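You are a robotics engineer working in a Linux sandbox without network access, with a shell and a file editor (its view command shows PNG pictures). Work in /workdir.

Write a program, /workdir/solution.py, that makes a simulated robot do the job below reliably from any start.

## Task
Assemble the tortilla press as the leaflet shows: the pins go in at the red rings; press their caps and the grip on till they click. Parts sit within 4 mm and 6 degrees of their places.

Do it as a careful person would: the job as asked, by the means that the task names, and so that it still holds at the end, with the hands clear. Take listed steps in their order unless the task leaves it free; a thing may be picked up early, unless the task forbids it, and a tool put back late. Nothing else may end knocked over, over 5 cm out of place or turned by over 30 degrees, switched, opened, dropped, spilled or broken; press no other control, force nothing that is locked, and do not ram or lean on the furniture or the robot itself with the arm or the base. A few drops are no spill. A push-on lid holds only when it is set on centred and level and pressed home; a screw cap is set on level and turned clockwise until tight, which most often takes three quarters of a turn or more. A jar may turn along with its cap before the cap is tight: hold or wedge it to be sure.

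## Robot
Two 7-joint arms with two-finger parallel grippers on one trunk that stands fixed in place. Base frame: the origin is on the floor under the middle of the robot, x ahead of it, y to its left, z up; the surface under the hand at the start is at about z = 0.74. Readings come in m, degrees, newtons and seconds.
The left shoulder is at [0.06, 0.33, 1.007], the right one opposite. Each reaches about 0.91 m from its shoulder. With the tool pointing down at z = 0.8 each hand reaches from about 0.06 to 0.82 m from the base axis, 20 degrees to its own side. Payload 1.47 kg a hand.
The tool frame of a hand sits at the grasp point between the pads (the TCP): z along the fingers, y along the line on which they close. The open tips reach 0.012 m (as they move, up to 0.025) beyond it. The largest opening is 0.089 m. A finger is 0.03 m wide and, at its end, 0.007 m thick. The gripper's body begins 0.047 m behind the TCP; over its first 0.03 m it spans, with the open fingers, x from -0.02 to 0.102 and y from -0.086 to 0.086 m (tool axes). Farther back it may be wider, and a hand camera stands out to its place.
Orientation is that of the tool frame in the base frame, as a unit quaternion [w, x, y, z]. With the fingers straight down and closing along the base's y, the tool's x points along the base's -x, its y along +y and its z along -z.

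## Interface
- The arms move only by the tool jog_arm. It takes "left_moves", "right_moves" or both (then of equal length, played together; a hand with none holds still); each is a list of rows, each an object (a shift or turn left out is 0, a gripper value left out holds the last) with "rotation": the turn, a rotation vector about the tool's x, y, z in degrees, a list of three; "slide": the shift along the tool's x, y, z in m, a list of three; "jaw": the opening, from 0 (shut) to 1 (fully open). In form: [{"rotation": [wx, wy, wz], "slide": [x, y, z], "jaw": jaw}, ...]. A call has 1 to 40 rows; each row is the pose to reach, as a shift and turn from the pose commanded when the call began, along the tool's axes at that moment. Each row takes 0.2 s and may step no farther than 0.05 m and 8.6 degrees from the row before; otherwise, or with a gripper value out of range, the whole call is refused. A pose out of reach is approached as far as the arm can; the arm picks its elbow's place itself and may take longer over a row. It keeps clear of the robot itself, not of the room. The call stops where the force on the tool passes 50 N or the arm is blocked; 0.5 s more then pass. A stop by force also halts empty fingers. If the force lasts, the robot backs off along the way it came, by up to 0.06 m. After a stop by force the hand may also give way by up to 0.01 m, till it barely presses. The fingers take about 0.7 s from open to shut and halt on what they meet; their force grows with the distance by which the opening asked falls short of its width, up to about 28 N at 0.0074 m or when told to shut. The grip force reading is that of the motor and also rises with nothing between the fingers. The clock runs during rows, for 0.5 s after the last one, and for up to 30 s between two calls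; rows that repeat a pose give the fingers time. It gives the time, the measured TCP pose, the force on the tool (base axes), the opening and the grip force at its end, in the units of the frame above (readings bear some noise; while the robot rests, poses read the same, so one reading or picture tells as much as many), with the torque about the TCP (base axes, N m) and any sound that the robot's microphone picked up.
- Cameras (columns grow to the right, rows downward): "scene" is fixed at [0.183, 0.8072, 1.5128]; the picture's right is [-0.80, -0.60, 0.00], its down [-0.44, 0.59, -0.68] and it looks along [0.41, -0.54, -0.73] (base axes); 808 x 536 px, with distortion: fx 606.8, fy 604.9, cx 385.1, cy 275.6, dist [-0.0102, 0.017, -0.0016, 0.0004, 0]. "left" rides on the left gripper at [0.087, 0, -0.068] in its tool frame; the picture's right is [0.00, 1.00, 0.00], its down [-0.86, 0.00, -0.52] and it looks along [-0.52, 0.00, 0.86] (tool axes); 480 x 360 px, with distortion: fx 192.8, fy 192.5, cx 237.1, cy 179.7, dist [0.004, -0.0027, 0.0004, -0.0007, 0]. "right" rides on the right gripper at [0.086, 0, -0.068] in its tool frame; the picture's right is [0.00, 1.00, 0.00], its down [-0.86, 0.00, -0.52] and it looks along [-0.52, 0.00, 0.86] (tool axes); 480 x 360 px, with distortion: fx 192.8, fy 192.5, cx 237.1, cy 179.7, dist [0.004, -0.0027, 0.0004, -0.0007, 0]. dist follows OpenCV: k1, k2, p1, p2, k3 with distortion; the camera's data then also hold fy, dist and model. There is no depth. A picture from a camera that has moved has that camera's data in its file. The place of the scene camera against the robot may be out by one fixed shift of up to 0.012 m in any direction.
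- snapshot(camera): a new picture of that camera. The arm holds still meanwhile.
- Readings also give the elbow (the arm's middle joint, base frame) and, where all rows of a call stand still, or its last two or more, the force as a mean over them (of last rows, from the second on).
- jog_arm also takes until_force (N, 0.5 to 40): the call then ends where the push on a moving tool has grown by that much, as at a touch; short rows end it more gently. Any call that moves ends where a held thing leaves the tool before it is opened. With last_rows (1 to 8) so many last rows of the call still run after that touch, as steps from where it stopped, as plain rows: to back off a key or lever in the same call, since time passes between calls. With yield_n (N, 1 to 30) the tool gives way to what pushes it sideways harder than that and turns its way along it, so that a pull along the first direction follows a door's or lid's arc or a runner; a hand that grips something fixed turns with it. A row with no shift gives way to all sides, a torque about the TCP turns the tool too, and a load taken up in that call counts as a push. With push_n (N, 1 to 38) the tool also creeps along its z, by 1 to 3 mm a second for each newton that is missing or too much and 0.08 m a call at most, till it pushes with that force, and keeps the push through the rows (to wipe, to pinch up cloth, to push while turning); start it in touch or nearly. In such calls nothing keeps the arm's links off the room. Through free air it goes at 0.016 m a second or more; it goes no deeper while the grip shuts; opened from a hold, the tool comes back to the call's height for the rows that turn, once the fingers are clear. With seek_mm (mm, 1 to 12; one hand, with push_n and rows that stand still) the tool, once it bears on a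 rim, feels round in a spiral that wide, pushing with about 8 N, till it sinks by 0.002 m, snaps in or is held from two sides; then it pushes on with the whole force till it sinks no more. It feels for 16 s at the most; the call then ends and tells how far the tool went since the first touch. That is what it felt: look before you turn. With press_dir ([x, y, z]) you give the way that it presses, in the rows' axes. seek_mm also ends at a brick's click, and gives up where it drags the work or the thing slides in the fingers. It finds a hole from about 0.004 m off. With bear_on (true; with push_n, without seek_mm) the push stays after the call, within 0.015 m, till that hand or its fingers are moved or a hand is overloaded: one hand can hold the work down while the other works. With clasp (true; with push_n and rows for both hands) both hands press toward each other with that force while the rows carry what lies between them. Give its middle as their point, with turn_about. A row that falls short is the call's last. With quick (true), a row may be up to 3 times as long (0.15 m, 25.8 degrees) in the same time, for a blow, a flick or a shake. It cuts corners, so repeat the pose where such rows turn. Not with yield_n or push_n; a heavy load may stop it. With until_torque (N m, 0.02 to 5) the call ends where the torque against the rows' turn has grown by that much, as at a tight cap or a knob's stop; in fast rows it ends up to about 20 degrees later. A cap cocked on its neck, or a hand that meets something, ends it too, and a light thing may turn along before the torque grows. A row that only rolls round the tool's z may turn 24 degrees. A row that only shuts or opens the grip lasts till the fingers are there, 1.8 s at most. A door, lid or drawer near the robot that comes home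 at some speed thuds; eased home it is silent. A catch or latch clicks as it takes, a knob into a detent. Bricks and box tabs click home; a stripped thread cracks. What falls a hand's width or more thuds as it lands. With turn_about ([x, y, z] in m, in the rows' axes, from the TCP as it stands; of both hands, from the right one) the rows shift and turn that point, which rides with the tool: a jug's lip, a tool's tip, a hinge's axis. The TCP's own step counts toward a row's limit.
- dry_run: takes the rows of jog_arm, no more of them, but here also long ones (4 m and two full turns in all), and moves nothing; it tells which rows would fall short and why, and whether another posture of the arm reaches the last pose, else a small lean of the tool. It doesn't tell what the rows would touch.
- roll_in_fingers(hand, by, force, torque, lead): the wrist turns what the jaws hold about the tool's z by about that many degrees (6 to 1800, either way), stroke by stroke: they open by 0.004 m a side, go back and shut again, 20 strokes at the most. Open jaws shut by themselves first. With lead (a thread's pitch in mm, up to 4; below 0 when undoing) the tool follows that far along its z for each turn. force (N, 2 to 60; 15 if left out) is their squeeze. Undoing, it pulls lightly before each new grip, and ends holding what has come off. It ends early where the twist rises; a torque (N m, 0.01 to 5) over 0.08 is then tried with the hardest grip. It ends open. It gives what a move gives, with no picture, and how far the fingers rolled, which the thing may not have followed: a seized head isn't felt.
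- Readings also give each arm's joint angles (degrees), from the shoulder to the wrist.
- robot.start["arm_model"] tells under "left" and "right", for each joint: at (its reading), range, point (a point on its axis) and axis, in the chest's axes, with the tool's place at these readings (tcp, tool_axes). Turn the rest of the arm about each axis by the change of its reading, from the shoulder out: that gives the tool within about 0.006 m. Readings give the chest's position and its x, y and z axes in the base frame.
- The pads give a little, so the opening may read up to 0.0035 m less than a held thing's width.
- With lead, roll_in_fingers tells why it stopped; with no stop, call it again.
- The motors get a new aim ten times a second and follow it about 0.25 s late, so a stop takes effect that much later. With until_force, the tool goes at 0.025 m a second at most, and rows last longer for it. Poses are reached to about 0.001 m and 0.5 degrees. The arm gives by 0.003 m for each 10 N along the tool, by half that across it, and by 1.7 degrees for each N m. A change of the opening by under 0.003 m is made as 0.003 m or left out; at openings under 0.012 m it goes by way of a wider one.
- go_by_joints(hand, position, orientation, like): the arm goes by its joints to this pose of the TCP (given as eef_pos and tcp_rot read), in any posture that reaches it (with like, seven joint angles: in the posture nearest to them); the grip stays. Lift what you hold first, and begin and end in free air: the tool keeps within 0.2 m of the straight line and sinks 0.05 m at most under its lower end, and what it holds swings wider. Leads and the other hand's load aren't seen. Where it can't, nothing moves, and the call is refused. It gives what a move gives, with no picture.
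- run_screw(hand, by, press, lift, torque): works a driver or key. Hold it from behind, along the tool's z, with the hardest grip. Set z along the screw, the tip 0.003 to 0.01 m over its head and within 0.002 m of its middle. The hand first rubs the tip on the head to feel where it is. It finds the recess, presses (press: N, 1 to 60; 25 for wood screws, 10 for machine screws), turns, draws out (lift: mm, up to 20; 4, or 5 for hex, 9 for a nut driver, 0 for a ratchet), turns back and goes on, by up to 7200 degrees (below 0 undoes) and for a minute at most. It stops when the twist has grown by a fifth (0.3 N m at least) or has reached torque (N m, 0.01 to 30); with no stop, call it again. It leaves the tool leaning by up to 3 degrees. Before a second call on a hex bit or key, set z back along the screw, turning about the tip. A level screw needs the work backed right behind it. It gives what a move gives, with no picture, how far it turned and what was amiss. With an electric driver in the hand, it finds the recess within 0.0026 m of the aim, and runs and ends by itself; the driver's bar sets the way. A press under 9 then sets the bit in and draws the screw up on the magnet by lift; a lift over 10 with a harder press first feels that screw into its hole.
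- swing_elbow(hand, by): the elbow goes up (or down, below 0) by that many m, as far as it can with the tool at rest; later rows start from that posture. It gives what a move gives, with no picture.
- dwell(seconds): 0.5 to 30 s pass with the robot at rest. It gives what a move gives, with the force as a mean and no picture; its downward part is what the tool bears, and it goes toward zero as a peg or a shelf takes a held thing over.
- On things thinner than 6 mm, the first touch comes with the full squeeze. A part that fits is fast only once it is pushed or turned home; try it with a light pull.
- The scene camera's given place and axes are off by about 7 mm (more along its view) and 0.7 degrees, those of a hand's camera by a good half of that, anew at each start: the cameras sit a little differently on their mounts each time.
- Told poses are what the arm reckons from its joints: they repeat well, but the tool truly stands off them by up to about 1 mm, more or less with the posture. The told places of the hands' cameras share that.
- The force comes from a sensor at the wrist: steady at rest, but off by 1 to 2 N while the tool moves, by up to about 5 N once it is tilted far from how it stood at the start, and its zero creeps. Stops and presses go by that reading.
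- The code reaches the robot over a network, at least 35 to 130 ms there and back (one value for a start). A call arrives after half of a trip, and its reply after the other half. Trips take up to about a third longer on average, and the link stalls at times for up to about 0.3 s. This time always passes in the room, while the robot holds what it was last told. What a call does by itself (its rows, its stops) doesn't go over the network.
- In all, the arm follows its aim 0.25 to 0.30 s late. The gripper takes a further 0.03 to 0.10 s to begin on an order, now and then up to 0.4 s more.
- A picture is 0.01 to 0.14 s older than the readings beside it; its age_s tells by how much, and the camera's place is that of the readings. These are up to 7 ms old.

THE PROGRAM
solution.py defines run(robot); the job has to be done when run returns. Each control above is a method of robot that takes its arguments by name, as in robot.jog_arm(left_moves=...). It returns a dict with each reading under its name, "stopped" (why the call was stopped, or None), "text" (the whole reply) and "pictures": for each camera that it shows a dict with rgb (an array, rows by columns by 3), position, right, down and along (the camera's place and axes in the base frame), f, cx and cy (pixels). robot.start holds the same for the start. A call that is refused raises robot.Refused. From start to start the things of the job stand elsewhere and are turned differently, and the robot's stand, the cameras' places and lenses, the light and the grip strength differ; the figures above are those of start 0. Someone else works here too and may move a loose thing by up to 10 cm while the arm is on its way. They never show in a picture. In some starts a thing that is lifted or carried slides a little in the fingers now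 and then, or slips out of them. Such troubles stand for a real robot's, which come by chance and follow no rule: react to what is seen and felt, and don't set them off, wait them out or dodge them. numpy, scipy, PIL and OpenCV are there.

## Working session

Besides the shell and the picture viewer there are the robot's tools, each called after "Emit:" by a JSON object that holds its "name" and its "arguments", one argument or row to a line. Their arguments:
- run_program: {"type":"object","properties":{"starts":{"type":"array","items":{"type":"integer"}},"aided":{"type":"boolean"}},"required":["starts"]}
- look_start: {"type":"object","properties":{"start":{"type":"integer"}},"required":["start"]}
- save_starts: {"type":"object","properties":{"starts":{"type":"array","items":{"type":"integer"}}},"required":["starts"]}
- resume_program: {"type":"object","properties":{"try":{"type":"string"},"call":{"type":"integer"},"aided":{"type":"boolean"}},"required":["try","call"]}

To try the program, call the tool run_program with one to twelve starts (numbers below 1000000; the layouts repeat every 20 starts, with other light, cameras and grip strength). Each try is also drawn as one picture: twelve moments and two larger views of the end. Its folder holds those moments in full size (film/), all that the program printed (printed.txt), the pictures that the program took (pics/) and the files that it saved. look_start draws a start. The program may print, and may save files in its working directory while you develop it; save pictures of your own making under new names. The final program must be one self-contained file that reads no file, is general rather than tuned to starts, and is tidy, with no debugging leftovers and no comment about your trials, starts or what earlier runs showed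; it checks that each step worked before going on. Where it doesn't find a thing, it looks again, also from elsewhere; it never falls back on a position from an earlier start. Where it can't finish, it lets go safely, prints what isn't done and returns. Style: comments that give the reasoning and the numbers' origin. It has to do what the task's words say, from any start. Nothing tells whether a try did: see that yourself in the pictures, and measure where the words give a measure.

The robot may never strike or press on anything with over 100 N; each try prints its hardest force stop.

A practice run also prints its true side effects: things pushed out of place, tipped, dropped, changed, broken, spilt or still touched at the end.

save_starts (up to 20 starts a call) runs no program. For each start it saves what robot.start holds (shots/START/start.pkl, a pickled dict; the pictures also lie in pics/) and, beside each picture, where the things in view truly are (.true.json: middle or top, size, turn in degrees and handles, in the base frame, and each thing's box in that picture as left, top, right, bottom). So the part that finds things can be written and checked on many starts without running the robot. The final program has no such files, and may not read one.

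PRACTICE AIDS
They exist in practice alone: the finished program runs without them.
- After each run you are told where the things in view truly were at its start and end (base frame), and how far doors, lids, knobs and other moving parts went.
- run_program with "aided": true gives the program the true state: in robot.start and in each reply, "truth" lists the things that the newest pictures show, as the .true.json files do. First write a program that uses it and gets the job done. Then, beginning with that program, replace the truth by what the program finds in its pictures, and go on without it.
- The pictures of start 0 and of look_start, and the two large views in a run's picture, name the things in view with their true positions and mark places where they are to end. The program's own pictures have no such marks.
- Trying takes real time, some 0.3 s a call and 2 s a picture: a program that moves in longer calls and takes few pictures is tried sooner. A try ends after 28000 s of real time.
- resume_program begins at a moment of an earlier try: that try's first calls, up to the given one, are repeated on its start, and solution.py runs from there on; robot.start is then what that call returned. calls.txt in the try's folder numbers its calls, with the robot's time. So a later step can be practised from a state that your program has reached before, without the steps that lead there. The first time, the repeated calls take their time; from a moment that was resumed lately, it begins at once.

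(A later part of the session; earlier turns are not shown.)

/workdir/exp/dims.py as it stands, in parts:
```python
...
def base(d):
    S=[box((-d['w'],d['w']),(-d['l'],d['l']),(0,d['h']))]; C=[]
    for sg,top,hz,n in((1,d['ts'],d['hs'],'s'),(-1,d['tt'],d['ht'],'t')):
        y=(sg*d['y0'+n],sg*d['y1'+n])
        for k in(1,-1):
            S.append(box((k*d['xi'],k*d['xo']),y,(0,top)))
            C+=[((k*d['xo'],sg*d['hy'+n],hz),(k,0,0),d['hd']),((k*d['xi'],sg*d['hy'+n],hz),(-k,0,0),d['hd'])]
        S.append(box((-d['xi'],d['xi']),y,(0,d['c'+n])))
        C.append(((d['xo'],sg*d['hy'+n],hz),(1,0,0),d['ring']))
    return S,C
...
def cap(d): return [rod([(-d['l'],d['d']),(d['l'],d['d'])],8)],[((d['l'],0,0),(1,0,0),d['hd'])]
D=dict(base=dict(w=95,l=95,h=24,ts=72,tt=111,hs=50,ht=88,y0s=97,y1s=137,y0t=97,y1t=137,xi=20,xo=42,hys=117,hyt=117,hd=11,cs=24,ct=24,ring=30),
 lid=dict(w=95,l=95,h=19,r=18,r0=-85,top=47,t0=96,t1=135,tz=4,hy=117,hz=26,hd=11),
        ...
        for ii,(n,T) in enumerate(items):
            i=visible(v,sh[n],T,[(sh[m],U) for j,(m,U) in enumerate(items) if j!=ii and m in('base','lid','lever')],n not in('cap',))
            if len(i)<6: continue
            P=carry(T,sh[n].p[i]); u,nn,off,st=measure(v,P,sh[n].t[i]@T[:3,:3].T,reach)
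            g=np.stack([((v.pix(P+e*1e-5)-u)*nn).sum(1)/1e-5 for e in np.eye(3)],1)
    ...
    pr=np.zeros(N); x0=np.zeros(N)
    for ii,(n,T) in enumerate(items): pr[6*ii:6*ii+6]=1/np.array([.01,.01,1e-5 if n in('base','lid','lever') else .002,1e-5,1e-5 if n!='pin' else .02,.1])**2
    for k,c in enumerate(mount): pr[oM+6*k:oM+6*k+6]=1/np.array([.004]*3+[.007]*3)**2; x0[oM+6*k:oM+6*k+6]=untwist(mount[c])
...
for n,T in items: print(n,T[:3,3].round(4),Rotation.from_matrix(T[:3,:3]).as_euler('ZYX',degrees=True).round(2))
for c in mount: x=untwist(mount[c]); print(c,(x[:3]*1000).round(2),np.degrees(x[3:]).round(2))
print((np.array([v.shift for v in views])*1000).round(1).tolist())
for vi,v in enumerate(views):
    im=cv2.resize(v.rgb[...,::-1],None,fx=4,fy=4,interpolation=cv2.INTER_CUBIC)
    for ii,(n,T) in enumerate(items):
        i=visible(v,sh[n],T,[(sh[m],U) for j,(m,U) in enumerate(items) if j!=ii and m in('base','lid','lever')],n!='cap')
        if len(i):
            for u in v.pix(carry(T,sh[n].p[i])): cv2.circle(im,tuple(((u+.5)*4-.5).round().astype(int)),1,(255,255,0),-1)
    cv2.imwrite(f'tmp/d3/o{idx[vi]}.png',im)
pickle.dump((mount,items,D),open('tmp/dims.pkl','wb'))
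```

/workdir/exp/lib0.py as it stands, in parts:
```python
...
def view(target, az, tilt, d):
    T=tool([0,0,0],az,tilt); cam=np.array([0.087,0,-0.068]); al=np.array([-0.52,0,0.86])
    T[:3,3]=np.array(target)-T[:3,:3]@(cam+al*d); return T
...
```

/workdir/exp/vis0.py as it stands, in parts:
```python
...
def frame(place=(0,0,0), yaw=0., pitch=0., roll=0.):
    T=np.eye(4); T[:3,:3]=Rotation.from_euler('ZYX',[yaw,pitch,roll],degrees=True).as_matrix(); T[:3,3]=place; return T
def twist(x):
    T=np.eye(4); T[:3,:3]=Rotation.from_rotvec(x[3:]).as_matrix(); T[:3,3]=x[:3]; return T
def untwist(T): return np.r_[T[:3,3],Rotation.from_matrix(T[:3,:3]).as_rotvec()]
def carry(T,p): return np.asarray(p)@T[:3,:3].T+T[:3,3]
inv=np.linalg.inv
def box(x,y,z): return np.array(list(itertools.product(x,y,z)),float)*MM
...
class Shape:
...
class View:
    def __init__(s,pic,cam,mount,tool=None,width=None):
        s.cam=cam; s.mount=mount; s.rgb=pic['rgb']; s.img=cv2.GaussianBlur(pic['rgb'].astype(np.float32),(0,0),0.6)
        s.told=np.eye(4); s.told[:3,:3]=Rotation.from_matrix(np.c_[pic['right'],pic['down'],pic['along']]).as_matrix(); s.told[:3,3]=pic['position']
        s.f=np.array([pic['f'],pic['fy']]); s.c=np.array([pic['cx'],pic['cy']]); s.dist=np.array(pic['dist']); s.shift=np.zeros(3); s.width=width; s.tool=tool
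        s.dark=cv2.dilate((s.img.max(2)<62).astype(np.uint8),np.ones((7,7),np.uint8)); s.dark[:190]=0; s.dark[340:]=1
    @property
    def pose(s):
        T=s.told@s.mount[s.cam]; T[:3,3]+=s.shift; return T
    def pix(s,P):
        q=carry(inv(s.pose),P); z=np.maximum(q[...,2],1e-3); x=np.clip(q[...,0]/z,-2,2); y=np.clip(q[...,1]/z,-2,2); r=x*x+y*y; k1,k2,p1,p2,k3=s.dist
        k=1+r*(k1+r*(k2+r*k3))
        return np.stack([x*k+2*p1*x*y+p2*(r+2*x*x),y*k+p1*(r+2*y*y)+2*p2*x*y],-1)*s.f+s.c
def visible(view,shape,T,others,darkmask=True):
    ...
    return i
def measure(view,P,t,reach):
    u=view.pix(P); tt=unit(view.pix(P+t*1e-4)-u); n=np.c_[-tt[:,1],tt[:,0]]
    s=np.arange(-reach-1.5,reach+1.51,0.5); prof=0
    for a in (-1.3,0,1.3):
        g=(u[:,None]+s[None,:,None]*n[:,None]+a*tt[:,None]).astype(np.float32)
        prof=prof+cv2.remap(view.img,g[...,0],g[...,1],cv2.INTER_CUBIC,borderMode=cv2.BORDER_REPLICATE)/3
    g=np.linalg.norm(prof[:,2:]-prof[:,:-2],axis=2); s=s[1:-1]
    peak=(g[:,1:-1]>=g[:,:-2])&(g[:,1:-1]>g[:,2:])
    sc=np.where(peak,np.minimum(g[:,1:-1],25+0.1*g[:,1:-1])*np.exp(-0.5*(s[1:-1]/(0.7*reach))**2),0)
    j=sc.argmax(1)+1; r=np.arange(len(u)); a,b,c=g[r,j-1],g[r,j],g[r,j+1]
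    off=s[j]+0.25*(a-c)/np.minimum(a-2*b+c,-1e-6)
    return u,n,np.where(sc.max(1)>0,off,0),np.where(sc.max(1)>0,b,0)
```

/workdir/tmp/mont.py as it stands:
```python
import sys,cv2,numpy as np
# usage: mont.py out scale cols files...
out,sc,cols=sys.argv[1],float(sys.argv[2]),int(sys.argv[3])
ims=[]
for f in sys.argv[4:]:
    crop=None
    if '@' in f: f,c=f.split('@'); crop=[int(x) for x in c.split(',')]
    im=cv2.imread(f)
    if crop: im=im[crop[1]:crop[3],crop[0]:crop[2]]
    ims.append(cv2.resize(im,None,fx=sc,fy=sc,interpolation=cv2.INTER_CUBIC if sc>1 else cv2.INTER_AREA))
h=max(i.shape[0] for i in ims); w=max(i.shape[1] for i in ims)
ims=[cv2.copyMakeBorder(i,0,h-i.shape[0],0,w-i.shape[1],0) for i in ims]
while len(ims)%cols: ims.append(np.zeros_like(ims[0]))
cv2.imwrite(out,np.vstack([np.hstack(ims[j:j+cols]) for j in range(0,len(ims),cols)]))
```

Emit:
{"name": "run_program", "arguments": {
  "starts": [6]
}}

```text
start 6: the program ran to its end; ended at 93 s after 88 calls; force stops 0; side effects: press pin0 is still touched; picture: runs/004_start6/film.png
truly, at the start (base frame, m): press base middle [0.639, 0.146, 0.796], turned -86.0 degrees; press lid middle [0.626, 0.448, 0.763], turned 146.0 degrees; press lever middle [0.625, -0.001, 0.754], turned -86.0 degrees; hinge pin middle [0.528, -0.168, 0.76], turned -104.0 degrees; hinge pin middle [0.58, -0.181, 0.76], turned -104.0 degrees; lever grip middle [0.766, -0.111, 0.752], turned -84.0 degrees; end cap middle [0.583, -0.093, 0.751], turned 28.0 degrees; end cap middle [0.726, -0.171, 0.751], turned 13.0 degrees; pin rest middle [0.556, -0.17, 0.75], turned -104.0 degrees
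truly, at the end (base frame, m): press base middle [0.636, 0.152, 0.796], turned -89.0 degrees; press lid middle [0.626, 0.448, 0.763], turned 146.0 degrees; press lever middle [0.625, -0.001, 0.754], turned -86.0 degrees; hinge pin middle [0.519, 0.139, 0.831], turned -42.0 degrees; hinge pin middle [0.58, -0.181, 0.76], turned -82.0 degrees; end cap middle [0.584, -0.094, 0.751], turned 38.0 degrees; pin rest middle [0.555, -0.17, 0.75], turned -105.0 degrees; drip pan middle [0.625, 0.655, 0.752], turned 0.0 degrees; brass wing nut middle [0.545, 0.735, 0.75], turned -90.0 degrees; pressure knob middle [0.61, 0.745, 0.779], turned -90.0 degrees
-4.3, 8.7, 10.8, 134.6, 40.8, 34.8, 76.8] el [0.156, -0.3271, 1.2889] F [-0.1, 0.1, -1.5] w 0.0211 27.8 []
   creep [ 0.1  0.1 -0.2]
right t 84.0 None err [-0.5  0.7  0.1] q [9.2, 16.3, 17.2, 114.6, 26.9, 43.5, 92.7] el [0.1862, -0.2939, 1.274] F [-0.1, 0.2, -1.1] w 0.0211 27.7 []
   creep [ 0.2 -0.2  0.2]
right t 86.3 None err [ 1.  -1.  -0.5] q [11.2, 22.3, 17.7, 115.3, 27.6, 36.4, 91.6] el [0.2118, -0.2837, 1.259] F [-0.5, -3.6, -1.2] w 0.0211 27.5 []
   creep [0.  0.1 0. ]
time_s: 87.3
left_eef_pos: [0.4001, 0.4497, 1.0496]
left_tcp_rot: [0.0, -0.001, 1.0, 0.0]
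left_force: [0.0, 0.0, 0.0]
left_mean force: [0.07, -0.05, 0.0]
left_torque: [-0.01, 0.0, 0.0]
left_width: 0.0888
left_grasp_force: 0.0
left_joint angles: [51.4, -43.8, -50.1, 123.7, -32.1, 88.2, -168.2]
left_elbow: [-0.0201, 0.4949, 1.2419]
right_eef_pos: [0.5284, -0.018, 0.8414]
right_tcp_rot: [-0.147, 0.715, -0.666, -0.155]
right_force: [-0.4, -3.2, -1.2]
right_mean force: [-0.33, -3.15, -1.27]
right_torque: [0.03, -0.03, 0.04]
right_width: 0.0211
right_grasp_force: 27.7
right_joint angles: [11.2, 22.3, 17.7, 115.3, 27.6, 36.3, 91.7]
right_elbow: [0.2111, -0.2841, 1.259]
chest position: [-0.0002, -0.0002, 1.007]
chest axes: [[1.0, 0.0, 0.0], [0.0, 1.0, 0.0001], [0.0, -0.0001, 1.0]]
right t 92.6 stopped in row 23 (right hand): the force on the tool changed by as much as was asked; the commanded pose now lies on the row's line, as far along as the tool got err [ 1.2 -7.3  0.9] q [22.1, 29.5, 16.6, 105.3, 23.0, 34.7, 105.0] el [0.2289, -0.245, 1.2369] F [-0.6, 1.3, -1.7] w 0.0211 28.0 []
time_s: 92.6
left_eef_pos: [0.4, 0.4498, 1.0496]
left_tcp_rot: [0.0, -0.001, 1.0, 0.0]
left_force: [0.3, -0.3, 0.6]
left_torque: [0.05, 0.05, 0.0]
left_width: 0.0888
left_grasp_force: 0.0
left_joint angles: [51.4, -43.8, -50.1, 123.7, -32.1, 88.2, -168.2]
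left_elbow: [-0.0201, 0.4949, 1.2419]
right_eef_pos: [0.5212, 0.0804, 0.8428]
right_tcp_rot: [-0.148, 0.708, -0.672, -0.158]
right_force: [-0.6, 1.3, -1.7]
right_torque: [0.1, 0.04, -0.13]
right_width: 0.0211
right_grasp_force: 28.0
right_joint angles: [22.1, 29.5, 16.6, 105.3, 23.0, 34.7, 105.0]
right_elbow: [0.2289, -0.245, 1.2369]
right joints allow a turn about the tool's z of: [80.0, -330.0]
chest position: [-0.0002, -0.0001, 1.007]
chest axes: [[1.0, 0.0, 0.0], [0.0, 1.0, 0.0], [0.0, 0.0, 1.0]]
stopped in row 23 (right hand): the force on the tool changed by as much as was asked; the commanded pose now lies on the row's line, as far along as the tool got
```

```bash
cd /workdir; cut -c1-230 runs/004_start6/printed.txt | grep -v '^left_\|^right_\|^chest' | sed 's/ None//; s/ \[\]$//' | head -62 | awk '/creep/{printf " %s\n",$0;next}{printf "\n%s",$0}' | grep . | cut -c1-200; python3 - <<'EOF'
import pickle,cv2,numpy as np,os
L=pickle.load(open('runs/004_start6/log.pkl','rb'))['log']
os.makedirs('tmp/d4',exist_ok=True)
for i,l in enumerate(L): cv2.imwrite(f'tmp/d4/{i}.png',l['pic']['rgb'][...,::-1])
print([(i,l['cam'][0]) for i,l in enumerate(L)])
EOF
python3 tmp/mont.py tmp/a.png 1.7 4 $(for i in 15 16 17 18 19 21 22 24 26 10 3 11; do echo tmp/d4/$i.png@130,110,350,360; done)
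```

```text
left t 2.4 err [ 0.2 -0.1 -0.4] q [51.5, -43.9, -50.2, 123.7, -32.2, 88.2, -168.2] el [-0.0199, 0.495, 1.2411] F [-0.6, -0.3, 0.2] w 0.0888 0.1
right t 3.3 err None q [60.0, -23.7, -21.6, 118.8, -8.6, 83.5, -139.0] el [0.0401, -0.403, 1.2949] F [0.0, -0.1, -0.3] w 0.0888 0.0
right hand out of reach, approached as far as the arm can: row 1
right t 5.8 err [-0.2  0.  -0.1] q [24.5, 62.3, -22.9, 23.7, 27.9, 119.6, -162.0] el [0.3251, -0.2321, 1.1] F [-0.3, -0.1, -0.4] w 0.0888 0.0    creep [0.  0.  0.1]
right t 9.2 err [ 0.3 -0.6  0.6] q [50.1, 24.2, -35.6, 114.4, 18.8, 47.4, -146.5] el [0.1849, -0.227, 1.257] F [-0.1, 0.2, -0.3] w 0.0888 0.1    creep [0.2 0.  0. ]
right t 12.5 err [ 0.3 -0.6  0.1] q [31.4, 59.4, -24.5, 56.8, 19.0, 58.3, -158.6] el [0.3071, -0.204, 1.1151] F [0.2, -0.3, -0.4] w 0.0888 0.1    creep [-0.1  0.1  0.7]
right t 15.8 err [ 0.6 -0.6 -0.1] q [54.7, 37.4, -37.1, 100.6, 27.7, 51.6, -112.3] el [0.2081, -0.1759, 1.214] F [0.2, 0.1, 0.0] w 0.0888 0.1    creep [-0.3  0.2 -0.2]
right t 18.9 err [-0.4 -0.2 -0.1] q [68.4, 36.4, -54.2, 108.3, 24.8, 56.5, -72.3] el [0.1729, -0.161, 1.225] F [0.0, -0.1, -0.1] w 0.0888 0.1    creep [0.2 0.  0. ]
right t 22.2 err [-0.1  0.1 -0.2] q [64.7, 26.1, -39.7, 126.3, 70.9, 21.0, -73.4] el [0.161, -0.1951, 1.252] F [0.2, -0.1, -0.9] w 0.0888 0.0    creep [ 0.1  0.  -0.1]
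right t 25.5 err [-0.6 -0.1  0.6] q [99.6, 45.3, -73.1, 110.6, 43.7, 33.2, 9.6] el [0.0731, -0.1059, 1.202] F [-0.1, 0.1, -0.6] w 0.0888 0.1    creep [0.  0.  0.1]
right t 28.4 err None q [70.1, 21.0, -37.4, 113.0, -13.2, 25.5, 47.9] el [0.139, -0.2059, 1.2659] F [0.0, 0.3, -1.3] w 0.0888 0.1
right t 30.5 err [ 0.1  0.3 -0.3] q [32.3, 34.3, -18.0, 113.2, -1.6, 4.3, 21.5] el [0.243, -0.2342, 1.2208] F [0.2, 0.0, -0.3] w 0.0888 0.0    creep [0.  0.  0.2]
right t 32.9 err [-0.5  0.4 -0.1] q [35.7, 42.7, -18.6, 97.9, -0.6, 12.3, 25.6] el [0.2609, -0.206, 1.189] F [0.0, 0.1, -0.7] w 0.0888 0.2    creep [ 0.  -0.2 -0.2]
right t 36.0 err [ 0.4 -0.2  0.2] q [46.3, 10.4, -27.1, 139.9, -9.7, 11.9, 29.4] el [0.1459, -0.2749, 1.2871] F [0.2, -0.3, -0.4] w 0.0888 0.1    creep [-0.2 -0.1 -0.2]
right t 39.7 err [-0.3 -0.1 -0.1] q [46.2, 33.4, -23.9, 101.5, 17.2, 49.1, 76.3] el [0.2152, -0.1988, 1.225] F [-0.6, -0.1, -0.6] w 0.0888 0.0    creep [ 0.  -0.2  0. ]
right t 42.9 err [ 0.2 -0.4 -0.4] q [50.8, 23.8, -35.4, 115.2, 19.1, 46.3, 108.7] el [0.1831, -0.227, 1.2581] F [-0.1, -0.1, -0.1] w 0.0888 0.0    creep [0.1 0.1 0. ]
right t 45.8 err [-0.4  0.5  0.2] q [49.1, 30.4, -23.5, 101.4, 27.7, 48.7, 101.0] el [0.1999, -0.2, 1.2351] F [-0.2, 0.0, -0.5] w 0.0888 0.1    creep [ 0.1 -0.2  0.1]
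right t 48.3 err [-0.7  0.3  0.2] q [46.2, 27.8, -20.3, 91.3, 32.5, 56.8, 101.7] el [0.198, -0.212, 1.2431] F [0.0, 0.5, -1.0] w 0.0888 0.1    creep [ 0.  -0.2 -0.5]
right t 51.0 err [-14.3   3.6   8.2] q [34.5, 71.0, -22.0, 23.1, 14.2, 87.7, 98.4] el [0.313, -0.1802, 1.0559] F [-0.8, 0.2, -1.3] w 0.0888 0.1    creep [0.1 0.  0.3]
right t 54.2 err [-0.9  0.9 -0.5] q [56.7, 20.5, -35.1, 106.1, 13.7, 57.6, 86.1] el [0.1641, -0.2271, 1.2659] F [-0.1, 0.2, -0.5] w 0.0888 0.1
right t 56.4 err None q [-6.7, 20.8, 36.0, 106.0, -14.5, 57.9, 105.5] el [0.2068, -0.316, 1.266] F [-0.4, 0.6, -0.7] w 0.0888 0.0
right t 57.6 err None q [14.0, 17.7, 12.5, 106.1, -4.6, 56.8, 98.7] el [0.1912, -0.286, 1.271] F [-0.1, 0.2, -0.6] w 0.0888 0.0
right t 58.8 err [ 0.5  0.2 -0.7] q [13.7, 27.6, 12.4, 100.5, -7.2, 52.6, 91.1] el [0.234, -0.276, 1.243] F [-0.2, 0.3, -0.4] w 0.0396 0.0
right t 60.0 err [-0.7  0.4  0.7] q [14.5, 31.9, 11.3, 102.5, -8.3, 46.3, 91.9] el [0.2499, -0.2701, 1.228] F [0.1, 0.0, -0.4] w 0.0396 0.1    creep [ 0.1 -0.1  0.3]
right t 62.1 err [-0.2 -0.2 -0.6] q [15.0, 35.6, 10.5, 102.8, -9.0, 42.4, 92.3] el [0.263, -0.266, 1.215] F [-0.1, 0.2, -0.5] w 0.0399 0.0    creep [ 0.1 -0.1  0.3]
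right t 64.7 err None q [15.0, 35.5, 10.5, 102.8, -9.0, 42.4, 92.3] el [0.2629, -0.2659, 1.2151] F [0.0, 0.5, -0.4] w 0.0211 27.4
right t 66.0 err [ 0.2  0.1 -0.5] q [14.7, 31.1, 11.0, 102.1, -7.7, 47.5, 91.5] el [0.2471, -0.271, 1.231] F [0.0, -0.4, -0.2] w 0.0211 28.2    creep [ 0.   0.  -0.2]
right t 68.9 err [ 0.1 -0.1  0.6] q [15.3, 35.3, 10.1, 102.9, -8.7, 42.3, 91.6] el [0.2619, -0.2651, 1.2161] F [-0.1, 0.0, -0.5] w 0.0211 27.9
right t 70.1 err None q [15.3, 35.3, 10.1, 102.9, -8.7, 42.4, 91.6] el [0.2619, -0.2651, 1.2161] F [0.0, 0.0, -0.6] w 0.0403 0.1
right t 71.5 err [0.1 0.5 0. ] q [14.9, 27.4, 11.0, 100.6, -6.3, 52.5, 90.6] el [0.232, -0.2742, 1.2441] F [-0.1, 0.1, -0.4] w 0.0403 0.1
right t 73.7 err [ 0.2 -0.8  0.2] q [-5.1, 5.7, 10.8, 134.4, 38.3, 37.7, 79.3] el [0.1409, -0.327, 1.293] F [-0.1, 0.2, -0.9] w 0.0403 0.0
right t 74.9 err [-0.4  0.1 -0.3] q [-4.8, 11.3, 11.6, 134.9, 42.3, 32.0, 74.4] el [0.1689, -0.329, 1.284] F [-0.1, 0.0, -0.4] w 0.0403 0.0    creep [ 0.  -0.1  0.1]
right t 77.0 err [-0.1  1.   0.1] q [-5.3, 17.8, 12.8, 134.0, 46.9, 27.5, 68.8] el [0.199, -0.3311, 1.2701] F [0.4, -0.3, -0.6] w 0.0403 0.0    creep [0.  0.  0.3]
right t 79.5 err None q [-5.3, 17.8, 12.8, 134.1, 46.9, 27.4, 68.7] el [0.199, -0.3311, 1.2701] F [0.0, -0.1, -0.2] w 0.0211 28.2
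right t 80.8 err [-0.5 -1.3 -0.5] q [-4.3, 8.7, 10.8, 134.6, 40.8, 34.8, 76.8] el [0.156, -0.3271, 1.2889] F [-0.1, 0.1, -1.5] w 0.0211 27.8    creep [ 0.1  0.1 -0.2]
right t 84.0 err [-0.5  0.7  0.1] q [9.2, 16.3, 17.2, 114.6, 26.9, 43.5, 92.7] el [0.1862, -0.2939, 1.274] F [-0.1, 0.2, -1.1] w 0.0211 27.7    creep [ 0.2 -0.2  0.2]
right t 86.3 err [ 1.  -1.  -0.5] q [11.2, 22.3, 17.7, 115.3, 27.6, 36.4, 91.6] el [0.2118, -0.2837, 1.259] F [-0.5, -3.6, -1.2] w 0.0211 27.5    creep [0.  0.1 0. ]
time_s: 87.3
[(0, 'r'), (1, 'r'), (2, 'r'), (3, 'r'), (4, 'r'), (5, 'r'), (6, 'r'), (7, 'r'), (8, 'r'), (9, 'r'), (10, 'r'), (11, 'r'), (12, 'r'), (13, 'r'), (14, 'r'), (15, 'r'), (16, 'r'), (17, 'r'), (18, 'r'), (19, 'r'), (20, 'r'), (21, 'r'), (22, 'r'), (23, 'r'), (24, 'r'), (25, 's'), (26, 'r'), (27, 's')]
```

View /workdir/tmp/a.png

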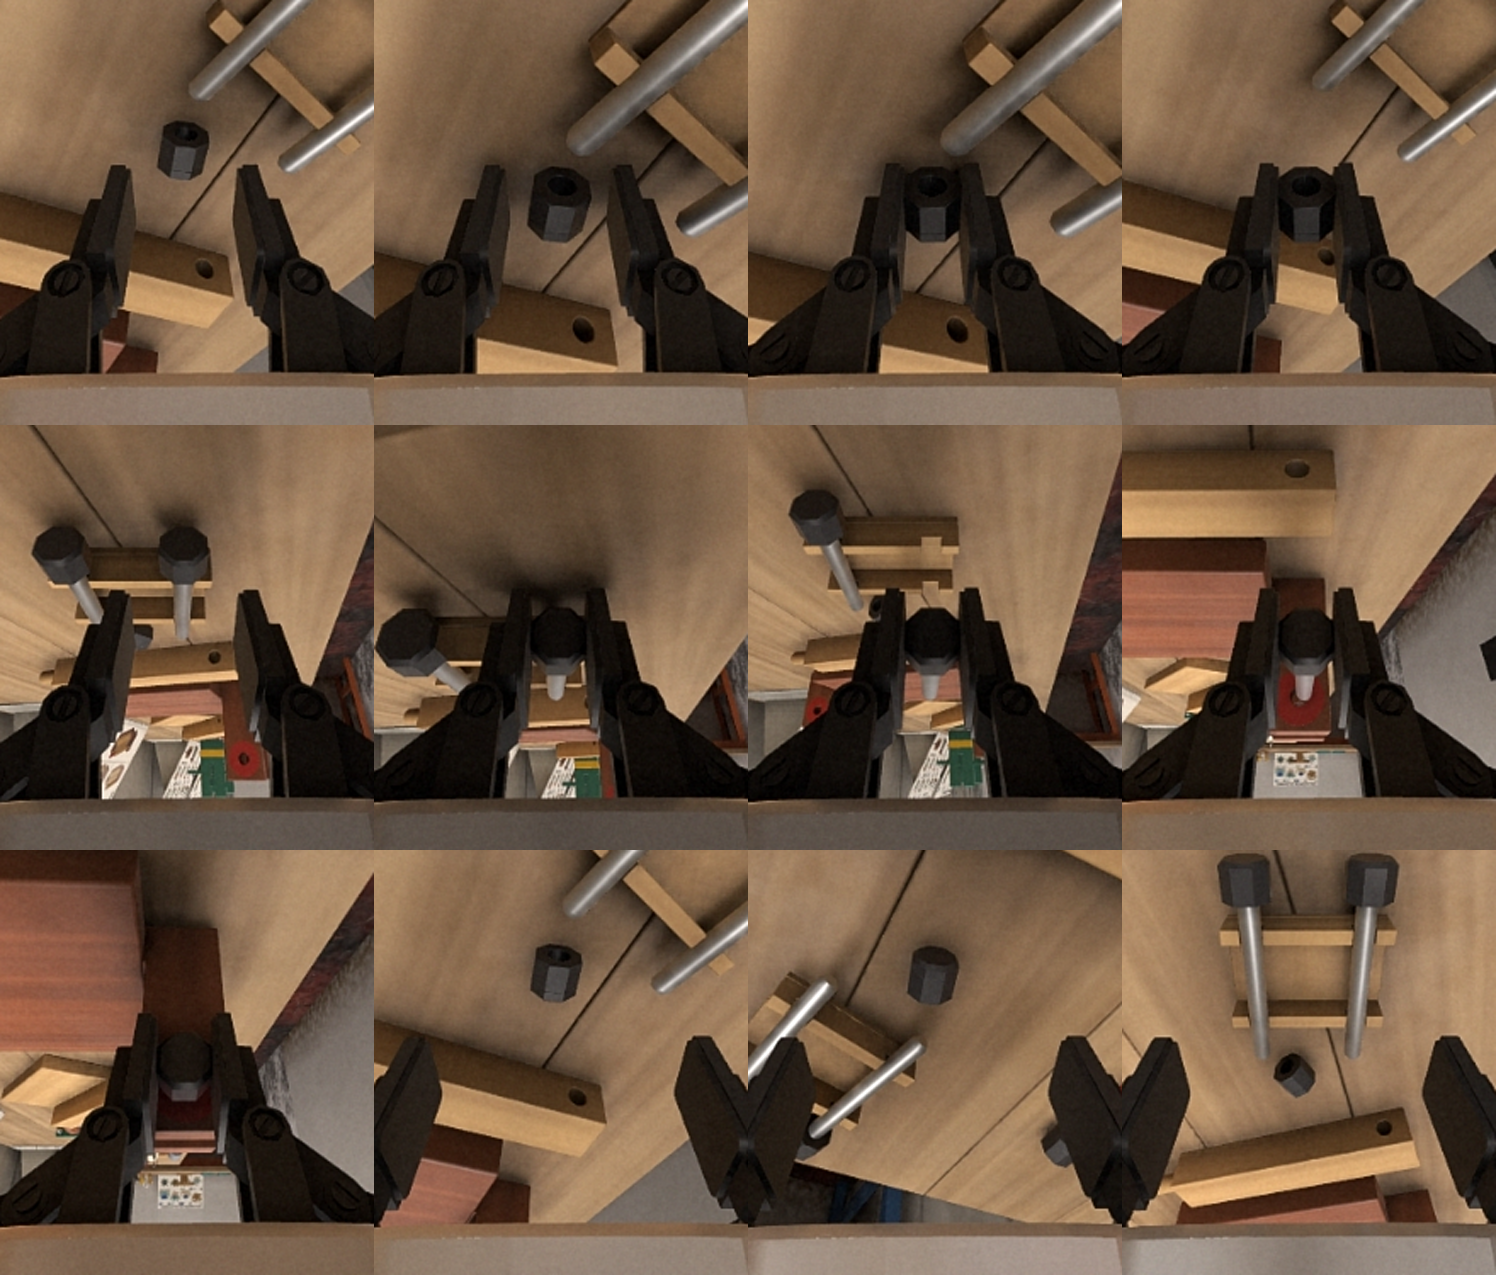

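```bash
cd /workdir; python3 - <<'EOF'
s=open('exp/vis0.py').read()
s=s.replace("s.dark=cv2.dilate((s.img.max(2)<62).astype(np.uint8),np.ones((7,7),np.uint8)); s.dark[:190]=0; s.dark[340:]=1",
"s.dark=np.zeros(s.img.shape[:2],np.uint8); s.dark[322:]=1; s.hue=s.img/(s.img.sum(2,keepdims=True)+30)*700")
s=s.replace("def measure(view,P,t,reach):","def measure(view,P,t,reach,hue=None):")
s=s.replace("prof=prof+cv2.remap(view.img,g[...,0],g[...,1],cv2.INTER_CUBIC,borderMode=cv2.BORDER_REPLICATE)/3",
"""p=cv2.remap(view.img,g[...,0],g[...,1],cv2.INTER_CUBIC,borderMode=cv2.BORDER_REPLICATE)
        if hue is not None and hue.any():
            q=p[hue]; q=q/(q.sum(2,keepdims=True)+30)*700; p[hue]=q-q.mean(2,keepdims=True)
        prof=prof+p/3""")
open('exp/vis0.py','w').write(s)
s=open('exp/dims.py').read()
s=s.replace("(0,d['h']))]; C=[]","(d['b'],d['h']))]; C=[]").replace("y,(0,top))","y,(d['bp'],top))").replace("y,(0,d['c'+n])","y,(d['bp'],d['c'+n])")
a=s.index("D=dict(base"); b=s.index("keys=[")
s=s[:a]+'''def rest(d): return [box((k*d['xi'],k*d['xo']),(-d['w'],d['w']),(0,d['h'])) for k in(1,-1)],[]
def reach_(w): return 12+np.sqrt(55**2-(w/2-9)**2)-42.04
def fing(d,w=88.9):
    z=reach_(w)+d['dz']; y=w/2+d['dy']
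    return [box((-d['x'],d['x']),(k*y,k*(y+d['t'])),(z,z-38)) for k in(1,-1)],[]
def mask(w):
    z=reach_(w); y=w/2
    return Shape([v for k in(1,-1) for v in(box((-18,18),(k*(y-2),k*(y+9)),(z+2,z-44)),box((-14,14),(k*y,k*(y+14)),(z-10,z-44)),np.vstack([box((-19,19),(k*(y-1),k*(y+19)),(z-38,z-70)),box((-19,19),(k*(y+60),),(z-55,z-75))]))],step=1)
D=dict(base=dict(w=95,l=95,h=28,b=3,bp=3,ts=74,tt=111,hs=54,ht=91,y0s=97,y1s=137,y0t=97,y1t=137,xi=19.5,xo=41.5,hys=117,hyt=117,hd=11,cs=27,ct=27,ring=33),
 lid=dict(w=95,l=95,h=17,r=18,r0=-85,top=46,t0=96,t1=135,tz=5,hy=117,hz=24,hd=11),
 lever=dict(w=18,l=97,h=28,pd=13,pc=122,pl=126,pt=9,pz=14,hy=-80,hz=17,hd=11),
 pin=dict(l=8,d=21,sd=9,sc=103,sl=108,st=6),cap=dict(l=10,d=21,hd=10),grip=dict(l=35,d=25,hd=15),rest=dict(xi=23,xo=30,w=42,h=21),fing=dict(x=16,t=6.5,dz=0,dy=0))
F=dict(base=base,lid=lid,lever=lever,pin=pin,cap=cap,grip=cap,rest=rest,fing=fing)
def lidT(c,yaw): return frame((*c,0.74),yaw)@frame((0,-0.02,0))
def tp(r,h):
    w,x,y,z=r[h+'_tcp_rot']; T=np.eye(4); T[:3,:3]=Rotation.from_quat([x,y,z,w]).as_matrix(); T[:3,3]=r[h+'_eef_pos']; return T
if sys.argv[1]=='0':
  items=[['base',frame((0.634,0.201,0.74),-89)],['lid',lidT((0.585,0.478),-24)],['lever',frame((0.732-0.014,0.071,0.74),-90)],
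  ['pin',frame((0.436,-0.091,0.7605),86)@frame((-0.05,0,0))],['pin',frame((0.49,-0.095,0.7605),86)@frame((-0.05,0,0))],
  ['cap',frame((0.556,-0.019,0.7505),39-90)],['cap',frame((0.538,-0.118,0.7505),-14-90)],['grip',frame((0.673,0.001,0.7525),-65-90)],['rest',frame((0.463,-0.088,0.74),-94)]]
  L=pickle.load(open('runs/003_start0/log.pkl','rb'))['log']; idx=list(range(17))+list(range(27,43)); out='d3'
else:
  items=[['base',frame((0.639,0.146,0.74),-86)],['lid',lidT((0.626,0.448),146)],['lever',frame((0.625,-0.001,0.74),-86)@frame((0,-0.014,0))],
  ['pin',frame((0.528,-0.168,0.7605),76)@frame((-0.05,0,0))],['pin',frame((0.58,-0.181,0.7605),76)@frame((-0.05,0,0))],
  ['cap',frame((0.583,-0.093,0.7505),28-90)],['cap',frame((0.726,-0.171,0.7505),13-90)],['grip',frame((0.766,-0.111,0.7525),-84-90)],['rest',frame((0.556,-0.17,0.74),-104)]]
  L=pickle.load(open('runs/004_start6/log.pkl','rb'))['log']; idx=list(range(17)); out='d4'
mount={'left':np.eye(4),'right':np.eye(4)}
CAM=twist(np.array([0.08656,0,-0.0678,-0.4259,-0.4263,1.529]))
views=[View(L[i]['pic'],L[i]['cam'],mount,width=L[i]['r'][L[i]['cam']+'_width']*1000) for i in idx]
for v in views: v.tool=v.told@inv(CAM); v.mask=mask(v.width)
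print(np.round([untwist(inv(tp(L[i]['r'],L[i]['cam']))@v.told) for i,v in zip(idx,views)][-8:],4))
'''+s[b:]
s=s.replace("and m in('base','lid','lever')],n not in('cap',))","]+[(v.mask,frame(v.shift)@v.tool)])").replace("and m in('base','lid','lever')],n!='cap')","]+[(v.mask,frame(v.shift)@v.tool)])")
s=s.replace("T[:3,:3].T,reach)","T[:3,:3].T,reach,(sh[n].id[i]==1)&(n=='pin'))")
s=s.replace("1e-5 if n in('base','lid','lever') else .002","1e-6 if n!='pin' else .002").replace("1e-5 if n!='pin' else .02","1e-5")
s=s.replace("tmp/d3/o","tmp/{out}/o").replace("'tmp/dims.pkl'","f'tmp/dims{out}.pkl'")
s+='''
for c in mount:
    vs=[v for v in views if v.cam==c and v.width>88]
    if not vs: continue
    d=dict(D['fing'])
    for reach in (5,4,3,2,2,1.5,1.5):
        sh=Shape(*fing(d),step=0.002); A=np.eye(4)*1e-3; b=np.zeros(4)
        for v in vs:
            T=frame(v.shift)@v.tool; i=visible(v,sh,T,[]); e=carry(inv(T),v.pose[:3,3]); dd=e-sh.p[i]
            i=i[(((dd*sh.n1[i]).sum(1)>0)!=((dd*sh.n2[i]).sum(1)>0))&(sh.p[i,2]>np.where(np.abs(sh.p[i,1])>0.048,0.003,-0.022))]
            P=carry(T,sh.p[i]); u,nn,off,st=measure(v,P,sh.t[i]@T[:3,:3].T,reach)
            J=np.stack([((v.pix(carry(T,Shape(*fing({**d,k:d[k]+.01}),counts=sh.counts).p[i]))-u)*nn).sum(1)/.01 for k in d],1); w=(st>12)/(1+(off/(.3*reach))**2)**2
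            A+=J.T@(J*w[:,None]); b+=J.T@(w*off)
        for k,x in zip(d,np.linalg.solve(A,b)): d[k]+=x
    print(c,{k:round(float(x),2) for k,x in d.items()})
'''
open('exp/dims.py','w').write(s)
EOF
python3 exp/dims.py 0 | tail -22 & python3 exp/dims.py 6 > tmp/o6.txt; wait; echo; cat tmp/o6.txt | grep -v '^[0-9]'
```

```text
base {'w': 94.47, 'l': 93.95, 'h': 28.7, 'b': 4.12, 'bp': 3.8, 'ts': 74.21, 'tt': 110.83, 'hs': 54.65, 'ht': 91.34, 'y0s': 96.33, 'y1s': 136.34, 'y0t': 97.31, 'y1t': 137.13, 'xi': 19.68, 'xo': 41.23, 'hys': 115.67, 'hyt': 117.52, 'hd': 10.77, 'cs': 27.12, 'ct': 27.19, 'ring': 33.0}
lid {'w': 94.22, 'l': 94.41, 'h': 16.44, 'r': 17.61, 'r0': -84.4, 'top': 45.57, 't0': 96.41, 't1': 135.06, 'tz': 4.88, 'hy': 116.17, 'hz': 23.58, 'hd': 10.86}
lever {'w': 17.86, 'l': 96.96, 'h': 27.37, 'pd': 10.6, 'pc': 118.42, 'pl': 124.72, 'pt': 6.44, 'pz': 16.26, 'hy': -81.38, 'hz': 22.84, 'hd': 10.34}
pin {'l': 8.37, 'd': 20.27, 'sd': 8.62, 'sc': 101.54, 'sl': 106.67, 'st': 2.17}
cap {'l': 9.01, 'd': 20.88, 'hd': 9.95}
grip {'l': 34.31, 'd': 24.77, 'hd': 13.46}
rest {'xi': 22.78, 'xo': 29.96, 'w': 41.25, 'h': 20.67}
fing {'x': 16.0, 't': 6.5, 'dz': 0.0, 'dy': 0.0}
base [0.6342 0.2005 0.74  ] [-89.22  -0.     0.  ]
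lid [0.5762 0.4589 0.74  ] [-23.63  -0.    -0.  ]
lever [0.7181 0.0702 0.74  ] [-90.08   0.     0.  ]
pin [ 0.4329 -0.14    0.7613] [86.38 -0.    0.  ]
pin [ 0.4864 -0.1436  0.7609] [86.48 -0.    0.  ]
cap [ 0.5565 -0.0208  0.7505] [-59.6   0.   -0. ]
cap [ 0.538  -0.1194  0.7505] [-113.26    0.     -0.  ]
grip [6.728e-01 1.000e-04 7.525e-01] [-155.08    0.     -0.  ]
rest [ 0.4634 -0.0889  0.74  ] [-93.86  -0.    -0.  ]
left [ 0.76 -2.78 -2.37] [-0.3   0.07 -0.11]
right [2.73 1.71 3.36] [-0.21 -0.01  0.04]
[[0.5, -0.0, 0.3], [0.7, -0.1, 0.5], [0.5, 0.1, 0.3], [0.4, -0.1, 0.3], [0.5, 0.1, -0.1], [0.0, 0.3, -0.1], [0.5, -0.2, 0.3], [0.6, -0.1, 0.1], [0.5, 0.2, 0.1], [0.5, 0.1, 0.1], [0.6, -0.3, -0.1], [-0.0, 0.0, -0.2], [0.0, 0.3, -0.4], [0.1, 0.3, -0.2], [0.3, 0.4, -0.2], [-0.2, -0.2, -0.3], [-1.0, -0.1, -0.8], [0.6, -0.1, -0.3], [0.4, -0.1, -0.4], [0.1, 0.3, -0.6], [-2.6, 0.7, 1.7], [0.1, 0.7, 0.1], [-0.3, -0.4, -0.1], [0.1, 0.1, -0.2], [-0.1, -0.2, -0.2], [-0.4, -0.3, -0.8], [-0.6, 0.5, -0.4], [-0.5, 0.6, -0.6], [-0.8, -0.9, -1.0], [0.2, -1.4, 0.7], [-0.4, -0.2, 0.0], [-0.5, 0.6, 0.6], [0.1, -0.2, -0.1]]
left {'x': 14.84, 't': 7.49, 'dz': -1.56, 'dy': -0.1}
right {'x': 14.72, 't': 7.35, 'dz': -1.19, 'dy': 0.33}

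[[ 8.6400e-02 -1.0000e-04 -6.8200e-02 -4.2560e-01 -4.2730e-01  1.5281e+00]
 [ 8.6500e-02  3.0000e-04 -6.7900e-02 -4.2680e-01 -4.2720e-01  1.5294e+00]
 [ 8.6400e-02  3.0000e-04 -6.8000e-02 -4.2750e-01 -4.2550e-01  1.5290e+00]
 [ 8.6400e-02  4.0000e-04 -6.8000e-02 -4.2710e-01 -4.2520e-01  1.5279e+00]
 [ 8.6600e-02  3.0000e-04 -6.8100e-02 -4.2640e-01 -4.2710e-01  1.5285e+00]
 [ 8.6100e-02 -2.0000e-04 -6.8000e-02 -4.2670e-01 -4.2570e-01  1.5279e+00]
 [ 8.6600e-02  2.0000e-04 -6.8100e-02 -4.2560e-01 -4.2680e-01  1.5279e+00]
 [ 8.6400e-02 -2.0000e-04 -6.8100e-02 -4.2550e-01 -4.2670e-01  1.5276e+00]]
base {'w': 94.19, 'l': 93.8, 'h': 27.11, 'b': 1.11, 'bp': 2.19, 'ts': 71.99, 'tt': 108.19, 'hs': 54.4, 'ht': 88.75, 'y0s': 96.05, 'y1s': 135.44, 'y0t': 95.93, 'y1t': 135.65, 'xi': 19.49, 'xo': 41.11, 'hys': 117.68, 'hyt': 116.28, 'hd': 10.53, 'cs': 24.48, 'ct': 23.37, 'ring': 33.36}
lid {'w': 94.51, 'l': 95.34, 'h': 16.01, 'r': 17.34, 'r0': -87.59, 'top': 43.96, 't0': 96.0, 't1': 131.84, 'tz': 3.58, 'hy': 113.07, 'hz': 23.16, 'hd': 9.85}
lever {'w': 17.46, 'l': 96.0, 'h': 26.15, 'pd': 10.99, 'pc': 121.2, 'pl': 124.16, 'pt': 6.92, 'pz': 14.59, 'hy': -78.63, 'hz': 13.69, 'hd': 10.76}
pin {'l': 8.29, 'd': 20.42, 'sd': 9.29, 'sc': 99.23, 'sl': 106.86, 'st': 6.21}
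cap {'l': 9.83, 'd': 20.58, 'hd': 11.98}
grip {'l': 35.73, 'd': 24.29, 'hd': 14.57}
rest {'xi': 23.03, 'xo': 29.71, 'w': 41.23, 'h': 20.19}
fing {'x': 16.0, 't': 6.5, 'dz': 0.0, 'dy': 0.0}
base [0.6389 0.1451 0.74  ] [-86.61   0.    -0.  ]
lid [0.6368 0.462  0.74  ] [146.24  -0.    -0.  ]
lever [ 0.6111 -0.0025  0.74  ] [-85.51   0.     0.  ]
pin [ 0.5173 -0.2151  0.7594] [75.53 -0.   -0.  ]
pin [ 0.5683 -0.2274  0.7611] [75.93 -0.    0.  ]
cap [ 0.5836 -0.094   0.7505] [-71.23  -0.    -0.  ]
cap [ 0.7255 -0.1709  0.7505] [-86.54  -0.    -0.  ]
grip [ 0.7661 -0.1113  0.7525] [-174.11   -0.     -0.  ]
rest [ 0.5562 -0.1706  0.74  ] [-104.36   -0.      0.  ]
left [0. 0. 0.] [0. 0. 0.]
right [-0.03 -1.94 -2.51] [ 0.04 -0.02  0.16]
[[-0.3, 0.1, 2.7], [-0.8, 0.4, 2.1], [0.0, 0.6, 2.1], [-0.4, 0.3, 1.7], [0.2, -1.5, -0.7], [-0.0, -1.5, -1.2], [0.7, -1.2, 1.2], [0.4, 0.8, 2.2], [-1.0, -0.1, -0.6], [0.9, -0.9, 0.1], [0.1, 1.9, -1.5], [0.8, -0.9, 0.3], [0.7, -2.1, -0.7], [-0.6, -0.0, -2.7], [0.2, -0.3, -3.0], [-0.3, 2.3, -1.5], [-0.6, 2.2, -0.2]]
right {'x': 14.17, 't': 7.44, 'dz': 0.58, 'dy': -0.96}
```

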